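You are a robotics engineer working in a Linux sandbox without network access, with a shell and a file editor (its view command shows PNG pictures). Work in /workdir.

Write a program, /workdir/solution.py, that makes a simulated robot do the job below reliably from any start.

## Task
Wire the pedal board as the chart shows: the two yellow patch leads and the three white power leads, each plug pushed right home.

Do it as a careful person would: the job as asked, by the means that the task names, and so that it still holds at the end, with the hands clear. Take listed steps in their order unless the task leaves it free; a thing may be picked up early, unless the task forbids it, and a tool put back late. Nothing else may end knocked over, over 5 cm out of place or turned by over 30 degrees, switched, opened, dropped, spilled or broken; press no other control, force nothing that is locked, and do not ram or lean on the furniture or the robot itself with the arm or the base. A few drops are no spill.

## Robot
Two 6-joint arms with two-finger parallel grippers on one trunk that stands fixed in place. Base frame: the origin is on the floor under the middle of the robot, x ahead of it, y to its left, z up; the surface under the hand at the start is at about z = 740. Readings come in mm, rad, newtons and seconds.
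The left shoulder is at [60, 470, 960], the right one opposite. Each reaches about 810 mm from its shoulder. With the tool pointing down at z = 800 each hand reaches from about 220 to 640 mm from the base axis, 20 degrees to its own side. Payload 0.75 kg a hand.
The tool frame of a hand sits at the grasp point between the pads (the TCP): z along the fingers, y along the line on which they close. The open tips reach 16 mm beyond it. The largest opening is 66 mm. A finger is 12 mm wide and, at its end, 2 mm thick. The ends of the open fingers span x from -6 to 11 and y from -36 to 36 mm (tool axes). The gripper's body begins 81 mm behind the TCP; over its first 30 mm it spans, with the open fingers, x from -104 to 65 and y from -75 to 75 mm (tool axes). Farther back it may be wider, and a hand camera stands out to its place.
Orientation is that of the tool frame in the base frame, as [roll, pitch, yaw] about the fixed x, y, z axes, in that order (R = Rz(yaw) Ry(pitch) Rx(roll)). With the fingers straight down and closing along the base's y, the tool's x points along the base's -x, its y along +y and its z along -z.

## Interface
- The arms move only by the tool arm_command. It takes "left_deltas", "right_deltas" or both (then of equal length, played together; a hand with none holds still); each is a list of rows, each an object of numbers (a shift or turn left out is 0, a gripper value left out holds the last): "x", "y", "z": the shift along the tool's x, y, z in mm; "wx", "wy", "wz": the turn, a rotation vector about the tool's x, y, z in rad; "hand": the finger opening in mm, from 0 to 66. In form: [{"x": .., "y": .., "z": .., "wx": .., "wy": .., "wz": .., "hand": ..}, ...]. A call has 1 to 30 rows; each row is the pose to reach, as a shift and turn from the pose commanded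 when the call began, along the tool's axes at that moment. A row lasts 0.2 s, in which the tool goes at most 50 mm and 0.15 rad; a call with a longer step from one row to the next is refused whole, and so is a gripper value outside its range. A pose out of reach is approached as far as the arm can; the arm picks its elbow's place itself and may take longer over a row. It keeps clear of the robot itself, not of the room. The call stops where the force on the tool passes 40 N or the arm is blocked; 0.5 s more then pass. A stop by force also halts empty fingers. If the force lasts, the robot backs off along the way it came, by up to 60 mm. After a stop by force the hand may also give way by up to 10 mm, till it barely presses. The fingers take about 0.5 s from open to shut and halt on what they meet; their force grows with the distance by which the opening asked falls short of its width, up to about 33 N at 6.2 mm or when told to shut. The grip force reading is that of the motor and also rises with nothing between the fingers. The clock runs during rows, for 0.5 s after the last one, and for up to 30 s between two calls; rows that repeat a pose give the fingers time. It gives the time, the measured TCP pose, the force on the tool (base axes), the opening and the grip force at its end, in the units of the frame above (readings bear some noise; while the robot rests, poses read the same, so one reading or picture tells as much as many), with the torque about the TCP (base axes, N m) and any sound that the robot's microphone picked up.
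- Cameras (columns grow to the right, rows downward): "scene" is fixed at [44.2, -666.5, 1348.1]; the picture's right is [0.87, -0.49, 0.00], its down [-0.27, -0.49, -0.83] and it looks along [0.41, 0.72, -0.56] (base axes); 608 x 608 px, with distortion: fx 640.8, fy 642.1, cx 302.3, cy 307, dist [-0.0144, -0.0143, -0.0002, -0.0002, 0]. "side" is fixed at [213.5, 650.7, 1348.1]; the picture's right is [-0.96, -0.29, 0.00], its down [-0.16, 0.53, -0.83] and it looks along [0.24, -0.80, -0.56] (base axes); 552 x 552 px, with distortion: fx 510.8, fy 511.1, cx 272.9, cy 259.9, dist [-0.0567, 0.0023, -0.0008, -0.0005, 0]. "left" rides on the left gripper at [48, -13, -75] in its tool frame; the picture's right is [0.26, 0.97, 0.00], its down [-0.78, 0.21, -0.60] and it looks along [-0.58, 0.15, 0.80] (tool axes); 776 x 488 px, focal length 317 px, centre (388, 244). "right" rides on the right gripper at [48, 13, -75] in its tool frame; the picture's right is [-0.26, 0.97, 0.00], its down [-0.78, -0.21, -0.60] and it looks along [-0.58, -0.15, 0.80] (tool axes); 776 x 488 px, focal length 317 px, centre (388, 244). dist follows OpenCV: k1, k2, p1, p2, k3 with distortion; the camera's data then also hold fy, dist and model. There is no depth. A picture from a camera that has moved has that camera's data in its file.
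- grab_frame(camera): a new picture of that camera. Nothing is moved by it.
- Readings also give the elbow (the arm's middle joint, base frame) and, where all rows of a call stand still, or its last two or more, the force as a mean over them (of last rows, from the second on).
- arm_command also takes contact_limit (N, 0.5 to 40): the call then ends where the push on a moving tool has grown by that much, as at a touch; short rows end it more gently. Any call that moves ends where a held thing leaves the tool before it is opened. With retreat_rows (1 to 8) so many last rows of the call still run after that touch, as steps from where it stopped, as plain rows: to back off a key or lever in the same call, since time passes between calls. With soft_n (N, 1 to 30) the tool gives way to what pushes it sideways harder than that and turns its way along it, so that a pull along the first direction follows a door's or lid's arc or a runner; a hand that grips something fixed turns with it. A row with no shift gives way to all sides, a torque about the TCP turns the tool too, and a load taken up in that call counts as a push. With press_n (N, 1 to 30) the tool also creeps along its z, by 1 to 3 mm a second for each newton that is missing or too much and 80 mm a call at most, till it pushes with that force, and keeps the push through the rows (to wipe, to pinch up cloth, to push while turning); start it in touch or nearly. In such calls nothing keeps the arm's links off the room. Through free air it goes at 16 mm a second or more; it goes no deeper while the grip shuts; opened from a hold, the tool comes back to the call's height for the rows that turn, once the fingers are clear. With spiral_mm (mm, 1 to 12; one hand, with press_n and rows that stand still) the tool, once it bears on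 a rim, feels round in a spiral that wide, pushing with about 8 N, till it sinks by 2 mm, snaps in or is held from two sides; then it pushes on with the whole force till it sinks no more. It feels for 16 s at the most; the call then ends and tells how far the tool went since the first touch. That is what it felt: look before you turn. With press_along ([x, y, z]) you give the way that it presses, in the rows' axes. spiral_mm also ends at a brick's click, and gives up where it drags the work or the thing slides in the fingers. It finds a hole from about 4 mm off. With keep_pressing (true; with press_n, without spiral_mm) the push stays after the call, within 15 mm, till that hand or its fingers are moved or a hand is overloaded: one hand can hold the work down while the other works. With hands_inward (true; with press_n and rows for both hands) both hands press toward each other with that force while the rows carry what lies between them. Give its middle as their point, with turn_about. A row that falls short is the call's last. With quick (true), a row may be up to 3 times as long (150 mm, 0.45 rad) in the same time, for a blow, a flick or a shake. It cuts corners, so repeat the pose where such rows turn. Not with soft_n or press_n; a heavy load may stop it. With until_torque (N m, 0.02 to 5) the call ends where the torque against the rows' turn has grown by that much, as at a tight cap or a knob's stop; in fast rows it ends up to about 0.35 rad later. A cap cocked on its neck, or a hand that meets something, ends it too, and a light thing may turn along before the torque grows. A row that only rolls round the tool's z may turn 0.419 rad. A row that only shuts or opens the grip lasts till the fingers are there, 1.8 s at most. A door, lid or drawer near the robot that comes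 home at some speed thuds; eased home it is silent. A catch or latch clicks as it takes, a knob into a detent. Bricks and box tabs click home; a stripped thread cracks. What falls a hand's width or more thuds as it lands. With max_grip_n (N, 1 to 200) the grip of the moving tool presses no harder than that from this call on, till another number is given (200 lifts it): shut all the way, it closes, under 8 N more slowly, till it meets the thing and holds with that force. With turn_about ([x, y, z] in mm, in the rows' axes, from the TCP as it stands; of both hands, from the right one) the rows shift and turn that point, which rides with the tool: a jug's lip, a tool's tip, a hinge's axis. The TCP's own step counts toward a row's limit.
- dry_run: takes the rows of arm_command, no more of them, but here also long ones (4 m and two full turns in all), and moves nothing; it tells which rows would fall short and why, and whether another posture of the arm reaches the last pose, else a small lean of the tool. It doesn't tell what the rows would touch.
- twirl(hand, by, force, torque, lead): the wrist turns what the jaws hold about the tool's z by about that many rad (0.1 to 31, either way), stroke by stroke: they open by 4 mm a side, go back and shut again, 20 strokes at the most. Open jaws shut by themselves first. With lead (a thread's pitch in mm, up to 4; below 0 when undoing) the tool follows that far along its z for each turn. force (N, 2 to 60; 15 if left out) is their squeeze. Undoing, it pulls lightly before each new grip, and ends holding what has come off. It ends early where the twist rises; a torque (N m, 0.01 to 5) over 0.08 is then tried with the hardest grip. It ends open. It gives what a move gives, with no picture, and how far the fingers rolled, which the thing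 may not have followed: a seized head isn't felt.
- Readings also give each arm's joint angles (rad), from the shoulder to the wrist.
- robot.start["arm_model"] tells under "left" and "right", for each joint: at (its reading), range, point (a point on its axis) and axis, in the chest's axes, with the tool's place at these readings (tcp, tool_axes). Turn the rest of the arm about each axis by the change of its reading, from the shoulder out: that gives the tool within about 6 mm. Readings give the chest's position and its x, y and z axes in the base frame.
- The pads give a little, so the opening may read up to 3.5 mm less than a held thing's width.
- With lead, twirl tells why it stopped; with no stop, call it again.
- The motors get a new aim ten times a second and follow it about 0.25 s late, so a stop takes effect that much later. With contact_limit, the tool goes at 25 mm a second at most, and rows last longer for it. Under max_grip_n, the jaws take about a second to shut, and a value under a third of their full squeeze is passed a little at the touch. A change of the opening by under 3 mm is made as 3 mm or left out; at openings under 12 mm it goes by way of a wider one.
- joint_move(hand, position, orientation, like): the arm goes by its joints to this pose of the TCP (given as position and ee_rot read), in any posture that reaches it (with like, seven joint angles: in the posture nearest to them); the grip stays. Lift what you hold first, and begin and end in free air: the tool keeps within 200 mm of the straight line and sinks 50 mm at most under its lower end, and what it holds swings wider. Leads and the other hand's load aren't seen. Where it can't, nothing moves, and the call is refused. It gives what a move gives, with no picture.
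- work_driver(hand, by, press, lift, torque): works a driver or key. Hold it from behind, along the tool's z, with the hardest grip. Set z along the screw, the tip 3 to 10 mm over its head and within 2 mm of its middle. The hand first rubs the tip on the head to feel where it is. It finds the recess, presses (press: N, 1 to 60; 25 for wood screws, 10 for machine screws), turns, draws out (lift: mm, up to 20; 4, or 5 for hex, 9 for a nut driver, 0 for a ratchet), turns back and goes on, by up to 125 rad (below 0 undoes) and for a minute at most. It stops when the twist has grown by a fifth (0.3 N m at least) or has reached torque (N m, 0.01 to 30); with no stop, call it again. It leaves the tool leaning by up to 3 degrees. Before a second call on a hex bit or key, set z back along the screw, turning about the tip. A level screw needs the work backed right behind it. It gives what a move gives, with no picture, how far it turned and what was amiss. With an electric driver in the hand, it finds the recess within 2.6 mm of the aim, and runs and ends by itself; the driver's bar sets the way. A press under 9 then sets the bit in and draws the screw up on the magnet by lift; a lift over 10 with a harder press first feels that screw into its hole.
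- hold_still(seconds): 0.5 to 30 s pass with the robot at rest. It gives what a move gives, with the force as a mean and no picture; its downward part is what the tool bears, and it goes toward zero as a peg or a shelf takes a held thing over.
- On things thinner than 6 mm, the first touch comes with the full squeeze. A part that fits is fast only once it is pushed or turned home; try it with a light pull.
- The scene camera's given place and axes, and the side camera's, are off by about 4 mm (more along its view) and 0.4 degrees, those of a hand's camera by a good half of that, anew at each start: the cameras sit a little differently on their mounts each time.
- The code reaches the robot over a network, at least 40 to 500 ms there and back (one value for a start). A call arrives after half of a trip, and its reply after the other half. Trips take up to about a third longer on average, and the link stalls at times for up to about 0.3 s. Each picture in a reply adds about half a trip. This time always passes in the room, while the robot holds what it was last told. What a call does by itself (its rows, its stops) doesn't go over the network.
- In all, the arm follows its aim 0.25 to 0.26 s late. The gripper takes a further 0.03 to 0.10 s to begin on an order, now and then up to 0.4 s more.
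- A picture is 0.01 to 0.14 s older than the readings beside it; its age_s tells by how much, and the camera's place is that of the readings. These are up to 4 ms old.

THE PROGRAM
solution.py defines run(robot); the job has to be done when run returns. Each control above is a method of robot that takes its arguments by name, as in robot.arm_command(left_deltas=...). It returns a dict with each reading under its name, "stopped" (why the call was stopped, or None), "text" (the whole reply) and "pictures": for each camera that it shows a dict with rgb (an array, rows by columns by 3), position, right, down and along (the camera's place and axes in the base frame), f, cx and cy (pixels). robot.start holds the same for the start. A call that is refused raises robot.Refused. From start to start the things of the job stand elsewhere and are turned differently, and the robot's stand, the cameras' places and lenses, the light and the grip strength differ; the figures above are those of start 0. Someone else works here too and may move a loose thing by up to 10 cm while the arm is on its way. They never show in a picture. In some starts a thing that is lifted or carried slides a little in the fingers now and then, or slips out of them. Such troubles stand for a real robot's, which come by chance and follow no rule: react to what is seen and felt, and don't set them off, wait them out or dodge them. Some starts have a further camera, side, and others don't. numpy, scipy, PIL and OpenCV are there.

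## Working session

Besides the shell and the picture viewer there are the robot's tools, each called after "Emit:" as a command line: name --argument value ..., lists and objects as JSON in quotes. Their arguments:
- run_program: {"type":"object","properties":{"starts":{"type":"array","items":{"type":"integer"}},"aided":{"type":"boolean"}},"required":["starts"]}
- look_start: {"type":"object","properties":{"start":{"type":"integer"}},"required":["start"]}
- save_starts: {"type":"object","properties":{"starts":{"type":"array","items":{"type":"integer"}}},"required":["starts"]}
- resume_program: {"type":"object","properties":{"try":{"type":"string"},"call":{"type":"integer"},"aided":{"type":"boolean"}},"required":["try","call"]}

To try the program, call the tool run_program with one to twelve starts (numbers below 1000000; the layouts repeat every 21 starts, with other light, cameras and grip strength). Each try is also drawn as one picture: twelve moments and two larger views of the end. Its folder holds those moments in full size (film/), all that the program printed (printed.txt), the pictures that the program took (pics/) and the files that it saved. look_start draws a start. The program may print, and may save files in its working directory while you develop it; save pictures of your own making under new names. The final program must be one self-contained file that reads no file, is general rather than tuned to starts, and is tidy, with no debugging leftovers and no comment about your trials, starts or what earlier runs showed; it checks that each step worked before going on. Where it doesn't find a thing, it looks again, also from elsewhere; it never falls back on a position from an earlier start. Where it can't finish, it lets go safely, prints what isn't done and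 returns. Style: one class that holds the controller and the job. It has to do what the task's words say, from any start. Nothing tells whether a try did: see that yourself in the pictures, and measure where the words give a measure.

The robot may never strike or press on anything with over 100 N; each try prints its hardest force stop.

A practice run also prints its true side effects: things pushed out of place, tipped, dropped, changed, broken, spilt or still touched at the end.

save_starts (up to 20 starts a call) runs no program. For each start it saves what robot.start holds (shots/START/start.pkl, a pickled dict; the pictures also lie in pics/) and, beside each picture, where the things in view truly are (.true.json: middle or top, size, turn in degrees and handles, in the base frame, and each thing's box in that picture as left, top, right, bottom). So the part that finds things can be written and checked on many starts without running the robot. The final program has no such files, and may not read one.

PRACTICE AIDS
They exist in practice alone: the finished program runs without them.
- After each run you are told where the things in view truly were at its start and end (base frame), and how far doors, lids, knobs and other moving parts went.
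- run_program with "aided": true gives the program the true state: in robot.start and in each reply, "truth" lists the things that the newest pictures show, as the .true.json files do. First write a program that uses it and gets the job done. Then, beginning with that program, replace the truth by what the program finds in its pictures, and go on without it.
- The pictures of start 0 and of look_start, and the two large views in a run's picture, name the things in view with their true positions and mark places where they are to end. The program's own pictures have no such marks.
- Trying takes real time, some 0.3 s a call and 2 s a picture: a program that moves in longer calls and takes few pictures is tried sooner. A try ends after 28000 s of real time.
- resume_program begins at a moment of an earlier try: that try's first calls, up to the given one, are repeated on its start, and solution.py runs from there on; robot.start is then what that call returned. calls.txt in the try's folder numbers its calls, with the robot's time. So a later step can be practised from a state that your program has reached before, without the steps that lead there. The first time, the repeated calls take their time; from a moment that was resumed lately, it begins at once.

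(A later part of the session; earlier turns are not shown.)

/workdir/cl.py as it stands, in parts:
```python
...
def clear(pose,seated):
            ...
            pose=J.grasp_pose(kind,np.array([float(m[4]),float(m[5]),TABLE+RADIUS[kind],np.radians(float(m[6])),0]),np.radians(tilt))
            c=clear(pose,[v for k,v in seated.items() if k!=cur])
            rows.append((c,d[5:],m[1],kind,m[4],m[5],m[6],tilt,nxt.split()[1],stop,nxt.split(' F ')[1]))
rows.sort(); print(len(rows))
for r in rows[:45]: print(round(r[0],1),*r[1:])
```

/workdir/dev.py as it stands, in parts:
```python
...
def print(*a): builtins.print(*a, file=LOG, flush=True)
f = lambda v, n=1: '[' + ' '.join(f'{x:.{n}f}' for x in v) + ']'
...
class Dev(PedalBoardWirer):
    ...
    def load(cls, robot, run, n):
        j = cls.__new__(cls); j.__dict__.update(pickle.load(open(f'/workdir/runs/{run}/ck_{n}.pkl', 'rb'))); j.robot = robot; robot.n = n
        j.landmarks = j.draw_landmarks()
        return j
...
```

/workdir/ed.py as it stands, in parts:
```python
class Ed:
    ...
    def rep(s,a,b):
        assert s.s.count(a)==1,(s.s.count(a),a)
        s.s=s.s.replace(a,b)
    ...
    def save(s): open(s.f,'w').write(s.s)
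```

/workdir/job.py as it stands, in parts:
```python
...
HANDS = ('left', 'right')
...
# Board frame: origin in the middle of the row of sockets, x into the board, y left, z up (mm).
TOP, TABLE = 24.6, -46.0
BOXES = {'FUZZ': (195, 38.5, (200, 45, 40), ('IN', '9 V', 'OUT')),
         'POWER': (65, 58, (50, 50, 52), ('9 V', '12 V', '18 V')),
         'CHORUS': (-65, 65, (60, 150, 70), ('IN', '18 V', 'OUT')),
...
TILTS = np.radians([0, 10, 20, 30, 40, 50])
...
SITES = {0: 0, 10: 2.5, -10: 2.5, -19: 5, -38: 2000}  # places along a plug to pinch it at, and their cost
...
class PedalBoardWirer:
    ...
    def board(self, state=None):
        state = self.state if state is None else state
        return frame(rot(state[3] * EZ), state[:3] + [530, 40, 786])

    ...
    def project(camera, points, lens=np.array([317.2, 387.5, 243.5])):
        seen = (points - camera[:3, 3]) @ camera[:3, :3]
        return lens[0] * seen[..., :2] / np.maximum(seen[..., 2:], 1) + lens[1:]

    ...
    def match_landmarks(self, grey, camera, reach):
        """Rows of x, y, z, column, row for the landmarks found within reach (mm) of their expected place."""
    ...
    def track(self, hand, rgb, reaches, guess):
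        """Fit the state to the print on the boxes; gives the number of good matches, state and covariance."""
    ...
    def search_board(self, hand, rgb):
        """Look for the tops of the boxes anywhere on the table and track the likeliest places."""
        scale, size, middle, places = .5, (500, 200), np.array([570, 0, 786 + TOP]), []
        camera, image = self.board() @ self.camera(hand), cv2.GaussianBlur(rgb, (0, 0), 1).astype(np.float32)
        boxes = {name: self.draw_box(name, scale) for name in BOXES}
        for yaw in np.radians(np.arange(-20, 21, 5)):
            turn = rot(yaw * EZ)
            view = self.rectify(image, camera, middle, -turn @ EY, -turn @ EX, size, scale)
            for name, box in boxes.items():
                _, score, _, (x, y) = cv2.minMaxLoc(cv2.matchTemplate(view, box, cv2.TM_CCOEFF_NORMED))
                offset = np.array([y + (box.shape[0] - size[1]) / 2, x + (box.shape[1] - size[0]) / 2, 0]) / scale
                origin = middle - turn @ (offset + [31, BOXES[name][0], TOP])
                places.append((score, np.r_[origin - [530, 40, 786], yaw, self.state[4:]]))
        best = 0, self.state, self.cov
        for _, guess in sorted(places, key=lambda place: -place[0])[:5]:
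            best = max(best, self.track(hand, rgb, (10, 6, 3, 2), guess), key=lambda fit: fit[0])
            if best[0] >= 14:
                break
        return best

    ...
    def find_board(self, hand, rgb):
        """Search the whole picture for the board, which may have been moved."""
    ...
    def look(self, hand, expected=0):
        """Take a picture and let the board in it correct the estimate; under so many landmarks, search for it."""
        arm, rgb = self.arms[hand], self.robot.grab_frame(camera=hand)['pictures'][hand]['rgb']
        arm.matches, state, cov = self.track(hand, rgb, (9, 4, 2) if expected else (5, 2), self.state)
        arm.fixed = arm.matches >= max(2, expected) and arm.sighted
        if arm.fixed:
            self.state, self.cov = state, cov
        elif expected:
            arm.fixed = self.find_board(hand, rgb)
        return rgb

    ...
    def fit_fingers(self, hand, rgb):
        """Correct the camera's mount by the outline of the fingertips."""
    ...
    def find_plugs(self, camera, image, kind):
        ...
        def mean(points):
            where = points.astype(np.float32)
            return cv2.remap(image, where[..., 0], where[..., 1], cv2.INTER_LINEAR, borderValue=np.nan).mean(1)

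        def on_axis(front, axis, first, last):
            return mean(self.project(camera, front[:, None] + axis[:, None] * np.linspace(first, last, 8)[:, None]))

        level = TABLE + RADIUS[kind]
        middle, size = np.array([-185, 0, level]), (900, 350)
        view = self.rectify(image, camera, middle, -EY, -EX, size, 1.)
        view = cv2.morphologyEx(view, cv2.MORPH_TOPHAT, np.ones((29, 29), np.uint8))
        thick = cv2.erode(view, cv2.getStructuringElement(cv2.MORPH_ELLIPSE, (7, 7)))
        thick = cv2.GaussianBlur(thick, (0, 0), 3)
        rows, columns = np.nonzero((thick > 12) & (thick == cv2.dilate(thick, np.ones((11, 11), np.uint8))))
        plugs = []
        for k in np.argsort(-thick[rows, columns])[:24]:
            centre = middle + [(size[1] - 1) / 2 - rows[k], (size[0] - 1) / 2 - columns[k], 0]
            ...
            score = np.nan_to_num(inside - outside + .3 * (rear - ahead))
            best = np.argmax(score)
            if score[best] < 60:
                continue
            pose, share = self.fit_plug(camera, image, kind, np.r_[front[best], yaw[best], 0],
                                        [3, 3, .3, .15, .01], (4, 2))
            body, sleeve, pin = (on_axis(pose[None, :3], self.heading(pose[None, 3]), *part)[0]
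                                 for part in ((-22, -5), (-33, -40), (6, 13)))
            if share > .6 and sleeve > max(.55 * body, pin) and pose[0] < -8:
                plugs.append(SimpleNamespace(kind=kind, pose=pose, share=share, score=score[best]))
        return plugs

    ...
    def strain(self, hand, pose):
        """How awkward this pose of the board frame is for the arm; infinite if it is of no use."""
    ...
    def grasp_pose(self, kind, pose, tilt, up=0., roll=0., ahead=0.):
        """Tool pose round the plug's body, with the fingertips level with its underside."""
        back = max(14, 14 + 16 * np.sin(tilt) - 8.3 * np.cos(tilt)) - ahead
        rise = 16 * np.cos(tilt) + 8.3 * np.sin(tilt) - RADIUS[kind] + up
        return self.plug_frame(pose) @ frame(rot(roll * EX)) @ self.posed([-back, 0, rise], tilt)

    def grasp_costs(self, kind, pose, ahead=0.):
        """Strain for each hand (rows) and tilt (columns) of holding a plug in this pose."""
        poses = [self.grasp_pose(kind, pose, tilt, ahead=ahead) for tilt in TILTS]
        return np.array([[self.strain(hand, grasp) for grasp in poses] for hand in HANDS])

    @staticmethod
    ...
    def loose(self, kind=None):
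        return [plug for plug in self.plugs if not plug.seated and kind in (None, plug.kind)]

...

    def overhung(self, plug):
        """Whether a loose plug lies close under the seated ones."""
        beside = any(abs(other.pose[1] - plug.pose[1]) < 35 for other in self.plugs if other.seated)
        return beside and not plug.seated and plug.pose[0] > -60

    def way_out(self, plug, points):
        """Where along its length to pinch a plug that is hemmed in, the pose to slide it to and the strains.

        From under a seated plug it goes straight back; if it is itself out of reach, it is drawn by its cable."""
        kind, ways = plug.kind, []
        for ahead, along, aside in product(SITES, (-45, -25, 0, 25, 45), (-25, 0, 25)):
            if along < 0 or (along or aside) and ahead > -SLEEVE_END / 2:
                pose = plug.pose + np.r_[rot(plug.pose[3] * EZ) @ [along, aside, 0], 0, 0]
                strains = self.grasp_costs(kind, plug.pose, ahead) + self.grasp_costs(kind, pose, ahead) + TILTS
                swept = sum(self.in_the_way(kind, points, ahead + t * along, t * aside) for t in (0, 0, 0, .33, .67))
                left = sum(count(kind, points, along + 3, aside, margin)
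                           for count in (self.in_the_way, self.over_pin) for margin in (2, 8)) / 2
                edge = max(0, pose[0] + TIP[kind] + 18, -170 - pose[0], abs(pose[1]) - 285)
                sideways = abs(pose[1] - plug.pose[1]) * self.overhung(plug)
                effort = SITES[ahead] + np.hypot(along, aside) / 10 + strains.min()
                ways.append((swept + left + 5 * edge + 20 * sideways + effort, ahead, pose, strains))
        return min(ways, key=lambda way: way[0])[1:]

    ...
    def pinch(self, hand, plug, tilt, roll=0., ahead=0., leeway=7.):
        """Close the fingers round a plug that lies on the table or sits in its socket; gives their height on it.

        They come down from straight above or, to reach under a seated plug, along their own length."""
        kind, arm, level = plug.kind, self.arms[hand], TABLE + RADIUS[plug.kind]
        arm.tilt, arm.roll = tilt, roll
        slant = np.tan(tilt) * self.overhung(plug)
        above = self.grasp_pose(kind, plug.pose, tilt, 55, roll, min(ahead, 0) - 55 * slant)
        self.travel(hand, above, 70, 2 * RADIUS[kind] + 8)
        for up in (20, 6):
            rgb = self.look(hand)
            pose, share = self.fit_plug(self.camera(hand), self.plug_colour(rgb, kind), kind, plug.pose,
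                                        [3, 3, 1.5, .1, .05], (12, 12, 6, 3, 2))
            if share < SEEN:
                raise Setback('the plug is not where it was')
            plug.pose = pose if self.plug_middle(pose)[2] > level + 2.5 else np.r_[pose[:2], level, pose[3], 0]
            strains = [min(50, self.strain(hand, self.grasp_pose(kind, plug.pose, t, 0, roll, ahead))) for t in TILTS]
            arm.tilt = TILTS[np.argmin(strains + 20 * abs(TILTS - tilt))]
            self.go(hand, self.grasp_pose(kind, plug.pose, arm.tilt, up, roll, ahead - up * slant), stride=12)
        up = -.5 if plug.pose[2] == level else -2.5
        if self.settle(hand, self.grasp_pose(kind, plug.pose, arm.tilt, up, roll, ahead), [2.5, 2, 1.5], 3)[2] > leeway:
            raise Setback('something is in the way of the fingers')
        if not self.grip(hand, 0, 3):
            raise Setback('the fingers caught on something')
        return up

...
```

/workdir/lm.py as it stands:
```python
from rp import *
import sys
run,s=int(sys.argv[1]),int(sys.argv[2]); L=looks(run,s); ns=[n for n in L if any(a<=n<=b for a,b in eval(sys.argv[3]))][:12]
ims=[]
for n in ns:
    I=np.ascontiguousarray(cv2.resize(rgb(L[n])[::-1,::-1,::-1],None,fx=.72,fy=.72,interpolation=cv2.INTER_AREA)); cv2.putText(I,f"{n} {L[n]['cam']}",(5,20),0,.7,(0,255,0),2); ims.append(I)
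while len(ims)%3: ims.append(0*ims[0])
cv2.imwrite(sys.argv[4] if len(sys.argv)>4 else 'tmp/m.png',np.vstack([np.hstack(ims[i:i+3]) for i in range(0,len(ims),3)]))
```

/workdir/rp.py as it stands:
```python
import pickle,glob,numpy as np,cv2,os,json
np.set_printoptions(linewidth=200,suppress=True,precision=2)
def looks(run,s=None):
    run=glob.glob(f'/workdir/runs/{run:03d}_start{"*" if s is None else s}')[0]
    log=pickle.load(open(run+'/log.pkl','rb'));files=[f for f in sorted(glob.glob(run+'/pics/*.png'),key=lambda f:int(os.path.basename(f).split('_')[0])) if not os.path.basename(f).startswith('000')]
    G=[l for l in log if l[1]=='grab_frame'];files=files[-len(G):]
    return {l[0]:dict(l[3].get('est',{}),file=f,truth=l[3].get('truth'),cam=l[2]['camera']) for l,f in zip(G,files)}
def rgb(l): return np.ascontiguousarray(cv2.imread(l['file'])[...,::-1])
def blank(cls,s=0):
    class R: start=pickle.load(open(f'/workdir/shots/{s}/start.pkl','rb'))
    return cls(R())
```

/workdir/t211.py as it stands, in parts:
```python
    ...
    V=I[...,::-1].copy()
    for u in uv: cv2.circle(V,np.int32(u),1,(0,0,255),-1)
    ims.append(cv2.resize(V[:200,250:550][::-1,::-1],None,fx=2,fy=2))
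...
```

View /workdir/tmp/m.png

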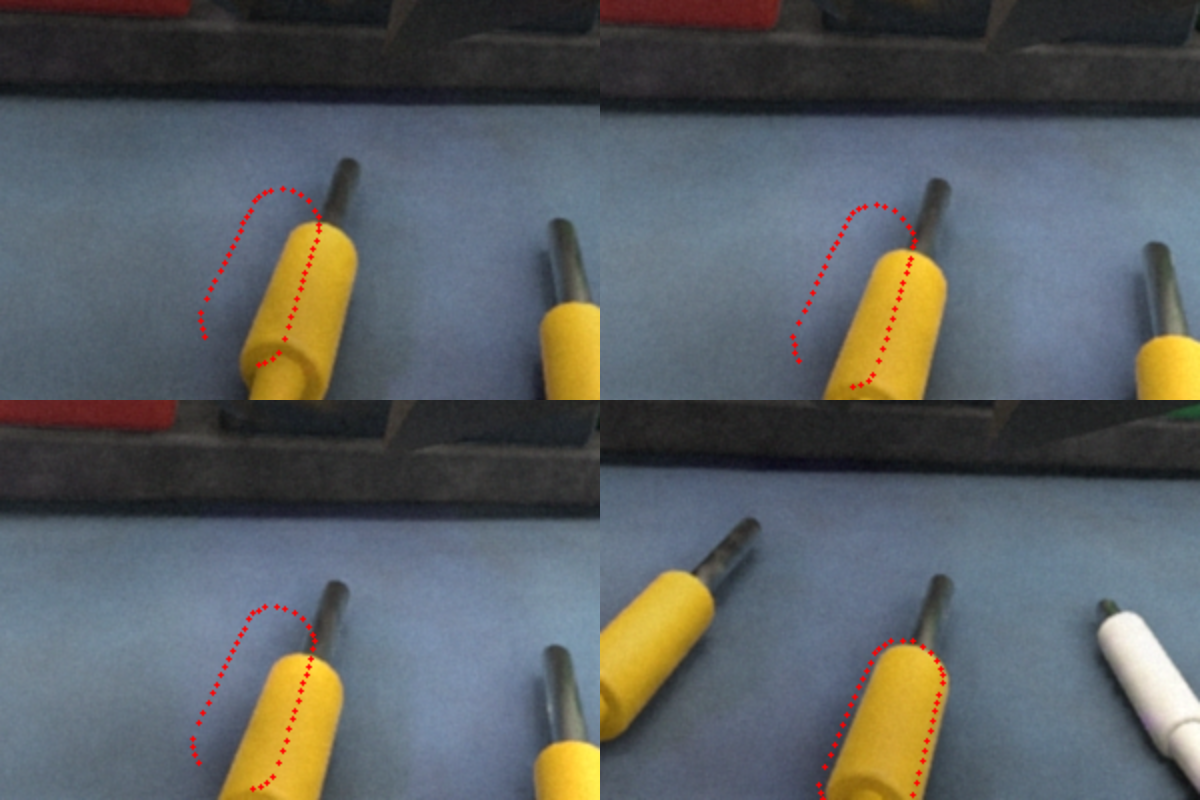

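```bash
cd /workdir; cat > t211b.py <<'E'
from rp import *
import job,sys
from job import *
J=blank(job.PedalBoardWirer)
L=looks(33,211)
def offs(l,reach):
    g=rgb(l).min(2).astype(np.float32); F=J.match_landmarks(g,l['camera'],reach)
    return [(tuple(np.int32(f[:3])),tuple(np.int32(f[3:]-J.project(l['camera'],f[:3])))) for f in F]
for n in (133,143,153,164):
    for r in (5,9,14): print(n,r,str(offs(L[n],r)).replace('np.int32','').replace('(','').replace('), ',' ').replace(')',''))
E
python3 t211b.py; for d in runs/03[123]_start*; do echo -n "$(grep -c ' m=[01] ' $d/log.txt)/$(grep -c '  look ' $d/log.txt) "; done; echo; grep -h -B3 "SETBACK.*pinch'\]" runs/0[23]*/log.txt | grep "fit " | awk '{print $NF}' | sort | uniq -c
```

```text
133 5 []
133 9 [0 234 15 -11 -14 0 235 0 -11 -14 0 195 15 -11 -12 0 195 0 -11 -12 0 105 15 -12 -9 0 105 0 -13 -9]
133 14 [0 234 15 -11 -14 0 235 0 -11 -14 0 195 15 -11 -12 0 195 0 -11 -12 0 105 15 -12 -9 0 105 0 -13 -9 0 -25 0 -14 -7]
143 5 []
143 9 [0 234 15 -4 -14 0 235 0 -4 -14 0 195 15 -6 -12 0 195 0 -6 -13 0 155 0 -8 -13 0 105 15 -11 -10 0 105 0 -11 -11]
143 14 [0 234 15 -4 -14 0 235 0 -4 -14 0 195 15 -6 -12 0 195 0 -6 -13 0 155 0 -8 -13 0 105 15 -11 -10 0 105 0 -11 -11]
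153 5 []
153 9 [0 234 15 -1 -13 0 235 0 -1 -14 0 195 15 -4 -12 0 195 0 -4 -13 0 155 0 -7 -12 0 105 15 -10 -10 0 105 0 -10 -11]
153 14 [0 234 15 -1 -13 0 235 0 -1 -14 0 195 15 -4 -12 0 195 0 -4 -13 0 155 0 -7 -12 0 105 15 -10 -10 0 105 0 -10 -11]
164 5 [0 195 15 0 0 0 195 0 0 0 0 154 15 -1 0 0 155 0 -1 0 0 64 15 -2 0 0 65 0 -2 0 0 24 15 -2 0 0 25 0 -2 0 0 -235 0 0 1]
164 9 [0 195 15 0 0 0 195 0 0 0 0 154 15 -1 0 0 155 0 -1 0 0 64 15 -2 0 0 65 0 -2 0 0 24 15 -2 0 0 25 0 -2 0 0 -235 0 0 1]
164 14 [0 195 15 0 0 0 195 0 0 0 0 154 15 -1 0 0 155 0 -1 0 0 64 15 -2 0 0 65 0 -2 0 0 24 15 -2 0 0 25 0 -2 0 0 -235 0 0 1]
/ / / / / / / / / / / / 4/81 11/115 13/98 10/88 11/114 10/84 9/102 9/93 15/455 12/94 13/154 7/88 12/102 7/90 9/511 8/86 16/147 15/110 12/112 11/123 10/111 12/114 
     14 0.0
      1 0.16
      2 0.3
      1 0.48
      1 0.82
      2 0.91
      3 0.93
      5 0.95
      2 0.98
      1 1.0grep: runs/031_start200/log.txt: No such file or directory
grep: runs/031_start200/log.txt: No such file or directory
grep: runs/031_start201/log.txt: No such file or directory
grep: runs/031_start201/log.txt: No such file or directory
grep: runs/031_start202/log.txt: No such file or directory
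grep: runs/031_start202/log.txt: No such file or directory
grep: runs/031_start203/log.txt: No such file or directory
grep: runs/031_start203/log.txt: No such file or directory
grep: runs/031_start204/log.txt: No such file or directory
grep: runs/031_start204/log.txt: No such file or directory
grep: runs/031_start205/log.txt: No such file or directory
grep: runs/031_start205/log.txt: No such file or directory
grep: runs/031_start206/log.txt: No such file or directory
grep: runs/031_start206/log.txt: No such file or directory
grep: runs/031_start207/log.txt: No such file or directory
grep: runs/031_start207/log.txt: No such file or directory
grep: runs/031_start208/log.txt: No such file or directory
grep: runs/031_start208/log.txt: No such file or directory
grep: runs/031_start209/log.txt: No such file or directory
grep: runs/031_start209/log.txt: No such file or directory
grep: runs/031_start210/log.txt: No such file or directory
grep: runs/031_start210/log.txt: No such file or directory
grep: runs/031_start211/log.txt: No such file or directory
grep: runs/031_start211/log.txt: No such file or directory
```

```bash
cd /workdir; cat > t211c.py <<'E'
from rp import *
import job,sys,re
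from job import *
J=blank(job.PedalBoardWirer)
tot=0
for d in sorted(glob.glob('runs/03[23]_start*')):
    run,s=int(d[5:8]),int(d.split('start')[1]); L=looks(run,s)
    for m in re.finditer(r'look (\d+) (\w+) m=([01]) tcp \[(\S+) (\S+) (\S+)\]',open(d+'/log.txt').read()):
        n=int(m[1]); l=L[n]
        if float(m[6])>100 or n<5: continue
        tot+=1
        g=rgb(l).min(2).astype(np.float32); F=J.match_landmarks(g,l['camera'],10)
        if len(F)>=2: print(run,s,n,m[3],m[4],m[5],m[6],' '.join('%d,%d'%tuple(f[3:]-J.project(l['camera'],f[:3])) for f in F))
print(tot)
E
python3 t211c.py | cut -c1-150
```

```text
32 200 381 1 -35.3 64.2 11.8 0,0 -1,-2
32 211 102 0 -80.9 117.5 26.9 -11,-15 -11,-15 -12,-13 -12,-13 -11,-12 -12,-9 -12,-9
32 211 110 0 -78.8 118.7 26.4 -8,-12 -8,-13 -10,-11 -10,-12 -10,-12 -12,-9 -13,-10
32 211 120 0 -79.2 117.0 26.6 -3,-12 -3,-13 -6,-11 -6,-12 -8,-12 -11,-10 -12,-11
32 224 366 1 -36.8 -196.2 12.4 0,0 -2,0
32 245 250 1 -34.9 189.1 11.9 1,5 3,4
33 211 20 1 -120.0 -29.5 -13.3 -1,0 -2,0
33 211 133 0 -81.6 118.6 25.6 -11,-14 -11,-14 -11,-12 -11,-12 -12,-9 -13,-9
33 211 143 0 -79.3 117.9 27.7 -4,-14 -4,-14 -6,-12 -6,-13 -8,-13 -11,-10 -11,-11
33 211 153 0 -79.1 117.5 27.6 -1,-13 -1,-14 -4,-12 -4,-13 -7,-12 -10,-10 -10,-11
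33 248 400 1 -84.0 270.6 26.1 0,-4 -1,-3
33 269 335 1 -85.8 271.4 25.8 0,-4 0,-3
33 332 245 0 -161.2 84.5 25.8 -3,-5 -5,-4 -5,-4 -6,-4
194
```

```bash
cd /workdir; cat ed.py; cat > e13.py <<'E'
from ed import Ed
e=Ed('job.py')
e.rep("""        arm.matches, state, cov = self.track(hand, rgb, (9, 4, 2) if expected else (5, 2), self.state)
""","""        for reaches in ((5, 2), (9, 4, 2))[expected > 0:]:
            arm.matches, state, cov = self.track(hand, rgb, reaches, self.state)
            if arm.matches > 1:
                break
""")
e.rep("middle, size = np.array([-185, 0, level]), (900, 350)","middle, size = np.array([-180, 0, level]), (900, 350)")
e.rep("and pose[0] < -8:","and pose[0] < -2:")
e.rep("""    def grasp_costs(self, kind, pose, ahead=0.):
        \"\"\"Strain for each hand (rows) and tilt (columns) of holding a plug in this pose.\"\"\"
        poses = [self.grasp_pose(kind, pose, tilt, ahead=ahead) for tilt in TILTS]
        return np.array([[self.strain(hand, grasp) for grasp in poses] for hand in HANDS])
""","""    def cramped(self, pose):
        \"\"\"Whether the fingers, which widen toward the hand, would bear on a seated plug in this tool pose.\"\"\"
        points = [(x, plug.pose[1], 0, 1) for plug in self.plugs if plug.seated for x in range(-32, 0, 5)]
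        x, y, z, _ = inv(pose) @ np.reshape(points, (-1, 4)).T
        return ((z < 16) & (abs(x - 1) < 16 - .27 * z) & (abs(y) < 26 - .42 * z)).any()

    def grasp_costs(self, kind, pose, ahead=0.):
        \"\"\"Strain for each hand (rows) and tilt (columns) of holding a plug in this pose.\"\"\"
        poses = [self.grasp_pose(kind, pose, tilt, ahead=ahead) for tilt in TILTS]
        strains = [[self.strain(hand, grasp) for grasp in poses] for hand in HANDS]
        return np.where([self.cramped(grasp) for grasp in poses], np.inf, strains)
""")
e.rep("""    def overhung(self, plug):
        \"\"\"Whether a loose plug lies close under the seated ones.\"\"\"
        beside = any(abs(other.pose[1] - plug.pose[1]) < 35 for other in self.plugs if other.seated)
""","""    def overhung(self, plug, aside):
        \"\"\"Whether a loose plug lies under a seated one, or at most so far aside.\"\"\"
        beside = any(abs(other.pose[1] - plug.pose[1]) < aside for other in self.plugs if other.seated)
""")
e.rep("* self.overhung(plug)\n                effort","* self.overhung(plug, 35)\n                effort")
e.rep("slant = np.tan(tilt) * self.overhung(plug)","slant = np.tan(tilt) * self.overhung(plug, 55)")
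e.save()
E
python3 e13.py; cat > cl2.py <<'E'
exec(open('cl.py').read().replace("            c=clear(pose","            J.plugs=[SimpleNamespace(seated=True,pose=np.array([0,v[0]])) for k,v in seated.items() if k!=cur]; stop=(stop,'CRAMPED' if J.cramped(pose) else '')\n            c=clear(pose").replace("rows[:45]","[r for r in rows if r[-2][1]]"))
import pickle
J=job.PedalBoardWirer.__new__(job.PedalBoardWirer); J.__dict__.update(pickle.load(open('runs/033_start221/ck_484.pkl','rb')))
p=J.loose()[0]; p.pose=np.array([-7.3,25.3,-40.5,np.radians(30),0])
np.set_printoptions(precision=2,suppress=True)
for a in SITES: print(a,J.grasp_costs('white',p.pose,a))
print(J.way_out(p,np.zeros((0,2))))
E
python3 cl2.py; sed -n 480,486p runs/033_start221/calls.txt | cut -c1-120
```

```text
class Ed:
    def __init__(s,f='job.py'): s.f=f; s.s=open(f).read()
    def rep(s,a,b):
        assert s.s.count(a)==1,(s.s.count(a),a)
        s.s=s.s.replace(a,b)
    def between(s,a,b,new):
        assert s.s.count(a)==1,(s.s.count(a),a)
        i=s.s.index(a); j=s.s.index(b,i+1) if b else len(s.s); s.s=s.s[:i]+new+s.s[j:]
    def save(s): open(s.f,'w').write(s.s)
862
-21.6 032_start248 584 white -9 7 351 30.0 0.4 (False, 'CRAMPED') [-6.2 6.4 2.4] w 9.9 28.9
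-19.5 033_start221 855 white -7 25 30 40.0 19.7 (True, 'CRAMPED') [-6.9 5.4 9.5] w 16.9 0.1
-10.5 026_start81 384 white -52 76 306 20.0 0.5 (False, 'CRAMPED') [-1.2 0.7 1.3] w 9.6 27.1
-9.7 032_start248 612 white -9 52 38 40.0 0.8 (False, 'CRAMPED') [-3.1 -4.4 3.4] w 9.5 29.0
0 [[inf inf inf inf inf inf]
 [inf inf inf inf inf inf]]
10 [[inf inf inf inf inf inf]
 [inf inf inf inf inf inf]]
-10 [[inf inf inf inf inf inf]
 [inf inf inf inf inf inf]]
-19 [[inf inf inf inf inf inf]
 [inf inf inf inf inf inf]]
-38 [[inf inf inf inf  0.  0.]
 [inf inf inf inf inf inf]]
(-38, array([-28.95,  12.8 , -40.5 ,   0.52,   0.  ]), array([[ inf,  inf,  inf,  inf, 0.7 , 0.87],
       [ inf,  inf,  inf,  inf,  inf,  inf]]))
480 906.8 s grab_frame
481 913.4 s arm_command
482 913.5 s grab_frame
483 916.4 s arm_command
484 916.7 s grab_frame
485 920.6 s arm_command
486 923.2 s arm_command
```

```bash
cd /workdir; cat > e13b.py <<'E'
from ed import Ed
e=Ed('job.py')
e.rep("""                effort = SITES[ahead] + np.hypot(along, aside) / 10 + strains.min()
""","""                stuck = 50 * np.isinf(self.grasp_costs(kind, pose).min())
                effort = SITES[ahead] + np.hypot(along, aside) / 10 + strains.min() + stuck
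""")
e.save()
E
python3 e13b.py; python3 cl2.py | tail -2; cat > exp3.py <<'E'
def experiment(robot):
    Dev.load(robot, '033_start221', 484).run()
E
cat job.py dev.py exp3.py > solution.py
```

```text
(-38, array([-28.95,  12.8 , -40.5 ,   0.52,   0.  ]), array([[ inf,  inf,  inf,  inf, 0.7 , 0.87],
       [ inf,  inf,  inf,  inf,  inf,  inf]]))
```

Emit:
resume_program --try "033_start221" --call 484 --aided true

```text
start 221: the program ran to its end; ended at 1203 s after 149 calls; force stops 0; side effects: none; picture: runs/034_start221/film.png
truly, at the start (base frame, mm): yellow patch lead middle [322.0, 215.0, 745.0]; yellow patch plug middle [428.0, 247.0, 747.0], turned 97.0 degrees; yellow patch plug middle [435.0, 212.0, 747.0], turned 98.0 degrees; yellow patch lead middle [260.0, -16.0, 744.0]; yellow patch plug middle [351.0, 52.0, 747.0], turned 115.0 degrees; yellow patch plug middle [370.0, 7.0, 747.0], turned 111.0 degrees; white power lead middle [348.0, 317.0, 742.0]; white power plug middle [458.0, 346.0, 745.0], turned 93.0 degrees; white power plug middle [460.0, 298.0, 745.0], turned 92.0 degrees; white power lead middle [290.0, 208.0, 743.0]; white power plug middle [396.0, 170.0, 746.0], turned 59.0 degrees; white power plug middle [370.0, 126.0, 745.0], turned 59.0 degrees; white power lead middle [293.0, -56.0, 742.0]; white power plug middle [406.0, -46.0, 745.0], turned 84.0 degrees; white power plug middle [400.0, -94.0, 745.0], turned 82.0 degrees; pedal board middle [580.0, 103.0, 782.0], turned -93.0 degrees
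truly, at the end (base frame, mm): yellow patch lead middle [439.0, 171.0, 759.0]; yellow patch plug middle [530.0, 260.0, 786.0], turned 87.0 degrees; yellow patch plug middle [520.0, 81.0, 786.0], turned 87.0 degrees; yellow patch lead middle [407.0, -19.0, 765.0]; yellow patch plug middle [516.0, 1.0, 786.0], turned 87.0 degrees; yellow patch plug middle [514.0, -49.0, 786.0], turned 87.0 degrees; white power lead middle [412.0, 260.0, 764.0]; white power plug middle [522.0, 301.0, 786.0], turned 87.0 degrees; white power plug middle [517.0, 211.0, 786.0], turned 87.0 degrees; white power lead middle [425.0, 109.0, 759.0]; white power plug middle [513.0, 132.0, 786.0], turned -93.0 degrees; white power plug middle [508.0, 42.0, 785.0], turned -94.0 degrees; white power lead middle [421.0, 48.0, 772.0]; white power plug middle [515.0, 171.0, 786.0], turned 87.0 degrees; white power plug middle [501.0, -88.0, 786.0], turned 87.0 degrees; white rewound pickup middle [490.0, -263.0, 749.0], turned -6.0 degrees
truly, parts that move: brown flat box left front ear turns from 90 (shut) to 0 (open) degrees: -0 at the start, -0 to -0 on the way, -0 at the end
```

```bash
cd /workdir; grep -v "^    look\|^      F " runs/034_start221/log.txt | cut -c1-170 | head -70
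```

```text
     seen w[-7 25 30]0.98/171 | gaps y155:0.0 y-25:0.1 y-105:-0.2 y-155:-0.1 w65:-0.3 w-195:-0.2 w195:-0.1 w105:-0.1 w-65:0.3
  loose w[-7 25 30]>25
  forecast 0.62 now 0.62
WIRE 487 POWER 18 V 25.0 real 5
     fit white [-7.3 25.2 -40.5] [30.0 -0.2] 1.0
  clutter 489 0 pin 0
! SLIDE 489 POWER 18 V site -38 by [-34 9]
     fit white [-6.3 25.2 -40.6] [12.0 -6.0] 0.8
     fit white [-7.6 24.5 -40.4] [30.7 -4.7] 0.91
     seen w[-7 24 42]0.95/177 | gaps y155:0.0 y-25:-0.1 y-105:-0.2 y-155:-0.1 w65:-0.2 w-195:-0.2 w195:-0.1 w105:-0.2 w-65:0.3
  loose w[-7 24 42]>25
  forecast 0.58 now 0.58
WIRE 503 POWER 18 V 25.0 real 53
     fit white [-7.1 24.4 -40.5] [42.0 -0.0] 0.98
  clutter 505 0 pin 0
! SLIDE 505 POWER 18 V site -38 by [-35 2]
     fit white [-7.1 24.3 -40.3] [42.0 -1.8] 0.75
     fit white [-6.1 18.7 -43.3] [34.5 -2.9] 0.48
! SETBACK 509 ['wire', 'wire', 'slide_out', 'slide_out', 'pinch']
Setback: the plug is not where it was
     seen w[-7 24 38]0.98/148 | gaps y155:0.0 y-25:-0.2 y-105:-0.2 y-155:-0.1 w65:-0.3 w-195:-0.2 w195:-0.1 w105:-0.2 w-65:0.3
  loose w[-7 24 38]>25
  forecast 0.54 now 0.54
WIRE 513 POWER 18 V 25.0 real 76
     fit white [-7.5 23.8 -40.5] [37.8 0.0] 1.0
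  clutter 515 0 pin 0
! SLIDE 515 POWER 18 V site -38 by [-51 -8]
     fit white [-6.0 24.6 -40.8] [25.2 -4.9] 0.7
     fit white [-5.8 24.5 -41.0] [35.5 -6.0] 0.82
     seen w[-17 -4 31]0.91/149 | gaps y155:0.0 y-25:0.7 y-105:-0.2 y-155:-0.1 w65:-0.3 w-195:-0.2 w195:-0.1 w105:-0.3 w-65:0.3
  loose w[-17 -4 31]>25
  forecast 2.61 now 2.61
WIRE 529 POWER 18 V 25.0 real 132
     fit white [-17.2 -4.6 -40.5] [30.9 -0.2] 0.84
  clutter 531 84 pin 0
 PICK 531 left tilt 50 at [-17 -5 31]
     fit white [-16.3 -4.1 -40.6] [30.9 -3.5] 0.77
     fit white [-13.4 -6.6 -39.9] [28.3 -0.2] 0.95
   picked 6.2 pitch 0 tilt 50 539 [-36.9 -29.5 -23.2]  F [-4.1 0.2 11.9] w 19.1 0.1
! SETBACK 539 ['wire', 'wire', 'pick', 'pick', 'pinch']
Setback: something is in the way of the fingers
     seen w[-8 -7 33]0.93/150 | gaps y155:0.0 y-25:0.2 y-105:-0.2 y-155:-0.1 w65:-0.2 w-195:-0.2 w195:-0.1 w105:-0.3 w-65:0.5
  loose w[-8 -7 33]>25
  forecast 2.81 now 2.81
WIRE 543 POWER 18 V 25.0 real 170
     fit white [-7.7 -6.9 -40.5] [32.1 -0.0] 0.84
  clutter 545 147 pin 0
! SLIDE 545 POWER 18 V site -38 by [-51 -3]
     fit white [-7.5 -6.8 -40.3] [33.0 0.7] 0.95
     fit white [-7.7 -7.1 -40.3] [32.8 0.6] 0.95
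     seen w[-57 8 49]0.82/119 | gaps y155:0.0 y-25:0.2 y-105:-0.2 y-155:-0.1 w65:-0.1 w-195:-0.2 w195:-0.1 w105:-0.3 w-65:0.8
     seen w[-57 8 48]0.93/128 w[-89 121 184]0.80/87 w[-82 457 96]0.66/81 w[-67 417 275]0.61/75 | gaps y155:0.0 y-25:-0.3 y-105:-0.3 y-155:-0.1 w65:-0.5 w-195:-0.2 w195:-0
  loose w[-57 8 48]>25
  forecast 1.54 now 1.54
WIRE 560 POWER 18 V 25.0 real 211
     fit white [-57.0 8.0 -40.5] [49.0 -0.0] 0.89
  clutter 562 154 pin 0
! SLIDE 562 POWER 18 V site -19 by [-35 -2]
     fit white [-57.5 7.2 -39.3] [48.9 1.1] 0.86
     fit white [-57.3 7.1 -39.4] [48.9 0.7] 0.82
     seen w[-73 -4 39]1.00/155 w[-72 123 1]0.73/90 | gaps y155:0.0 y-25:-0.0 y-105:-0.3 y-155:-0.1 w65:-0.2 w-195:-0.2 w195:-0.1 w105:-0.4 w-65:0.6
  loose w[-73 -4 39]>25
  forecast 2.76 now 2.76
WIRE 576 POWER 18 V 25.0 real 246
     fit white [-72.8 -4.3 -40.5] [38.5 -0.1] 1.0
  clutter 578 15 pin 15
! SLIDE 578 POWER 18 V site 0 by [16 -20]
     fit white [-73.3 -4.6 -39.6] [38.8 0.6] 0.95
     fit white [-73.4 -4.8 -39.9] [38.9 0.0] 0.95
     seen w[-51 -26 24]0.98/168 | gaps y155:0.0 y-25:0.4 y-105:-0.3 y-155:-0.1 w65:-0.3 w-195:-0.2 w195:-0.1 w105:-0.4 w-65:0.8
```

```bash
cd /workdir; grep -v "^    look\|^      F " runs/034_start221/log.txt | cut -c1-170 | tail -n +71; python3 lm.py 34 221 "[(489,503),(543,562)]"
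```

```text
  loose w[-51 -26 24]>25
  forecast 2.92 now 2.92
WIRE 590 POWER 18 V 25.0 real 271
     fit white [-51.4 -26.5 -40.5] [24.4 -0.0] 0.98
  clutter 592 19 pin 19
 PICK 592 left tilt 40 at [-51 -26 24]
     fit white [-51.7 -26.9 -40.4] [24.0 -0.6] 1.0
     fit white [-52.4 -27.2 -40.3] [24.2 -0.6] 0.98
   picked 1.0 pitch 0 tilt 40 599 [-67.6 -37.1 -27.4]  F [-4.1 5.3 4.6] w 9.7 29.1
     fit white [22.3 0.5 -12.1] [0.3 3.4] 0.75
     fit white [22.5 0.4 -12.6] [0.4 1.8] 0.73
      at   611 [0.1 -0.5 -0.9] [0.1 0.0] F [-3.8 3.2 1.6] w 9.7 28.8
 PUSH True snap True n 8 max 19 roll 0 q [0.78 0.70 1.58 -0.92 0.57 1.52] 619 [9.6 -0.1 0.8] [-0.1 0.0] F [-4.0 2.6 4.2] w 9.7 29.1
     seen | gaps y-155:0.0 w-195:-0.2
     seen | gaps y-25:0.4 y-105:-0.0 y-155:0.0 w-195:-0.2 w-65:0.9
     seen | gaps y-25:0.4 y-105:-0.0 y-155:0.0 w65:-0.1 w-195:-0.2 w105:-0.2 w25:-0.3 w-65:0.9
     seen | gaps y155:0.1 y-25:0.4 y-105:-0.0 y-155:0.0 w65:-0.1 w-195:-0.2 w195:0.0 w105:-0.2 w25:-0.3 w-65:0.9
INSPECT 631 y155:0.1 y-25:0.4 y-105:-0.0 y-155:0.0 w65:-0.1 w-195:-0.2 w195:0.0 w105:-0.2 w25:-0.3 w-65:0.9
END real 351 calls 633
```

View /workdir/tmp/m.png

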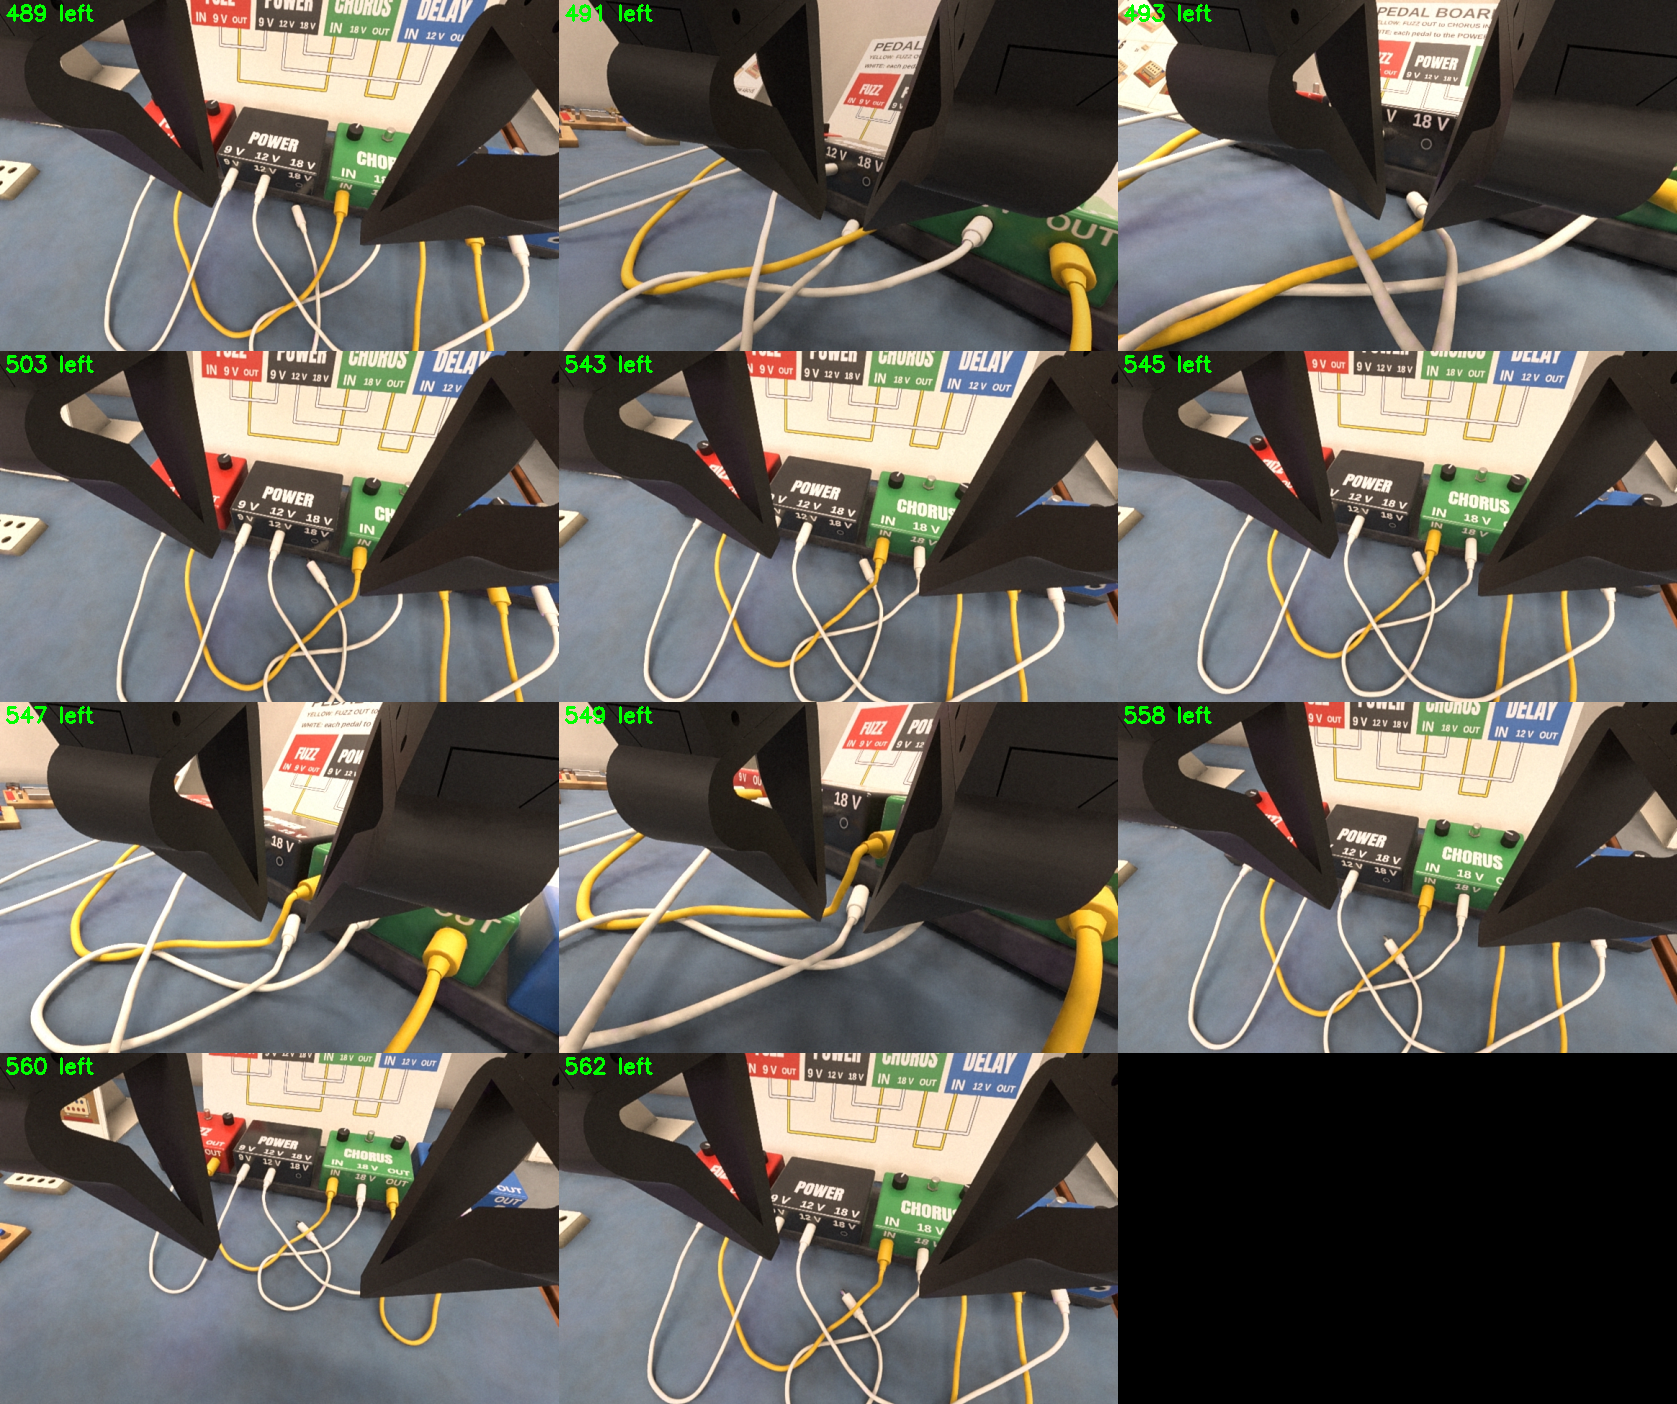

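```bash
cd /workdir; cat > e13c.py <<'E'
from ed import Ed
e=Ed('job.py')
e.rep("TOP, TABLE = 24.6, -46.0\n","TOP, TABLE = 24.6, -46.0\nAHEAD = np.array([530., 40, 786])  # the board's place is estimated as an offset from this point of the base frame\n")
e.rep("state[:3] + [530, 40, 786])","AHEAD + state[:3])")
e.rep("np.array([570, 0, 786 + TOP]), []","AHEAD + [40, -40, TOP], []")
e.rep("origin - [530, 40, 786]","origin - AHEAD")
e.save()
E
python3 e13c.py; cp job.py old/job_v13.py; (cat job.py; printf '\n\ndef run(robot):\n    PedalBoardWirer(robot).run()\n') > solution.py; cp solution.py old/solution_v13.py; awk 'length>120' solution.py | wc -l; python3 -m pyflakes solution.py 2>&1 | head; tail -12 solution.py; python3 - <<'E'
from rp import *
import solution
for s in (0,5):
    J=blank(solution.PedalBoardWirer,s); st=J.robot.start
    for h in ('left','right'):
        print(J.fit_fingers(h,st['pictures'][h]['rgb']), J.find_board(h,st['pictures'][h]['rgb']), J.board()[:3,3])
E
```

```text
0
python3.13: No module named pyflakes
        for _ in range(2):
            self.attempt(self.recover)
            for hand in sorted(HANDS, key=lambda hand: SIDE[hand] * self.read_pose(hand)[1, 3]):
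                self.attempt(self.park, hand, 170, 1030)
        if not self.plugs:
            print('Not done: the board or its leads were not found.')
        for plug in self.undone():
            print(f'Not done: the {plug.kind} plug of {plug.socket} is not known to be home.')


def run(robot):
    PedalBoardWirer(robot).run()
0.8888888888888888 True [530.62 -38.23 787.49]
0.8611111111111112 True [534.76 -33.22 788.3 ]
0.9722222222222222 True [523.59  94.77 785.98]
0.9027777777777778 True [523.07  99.24 787.53]
```

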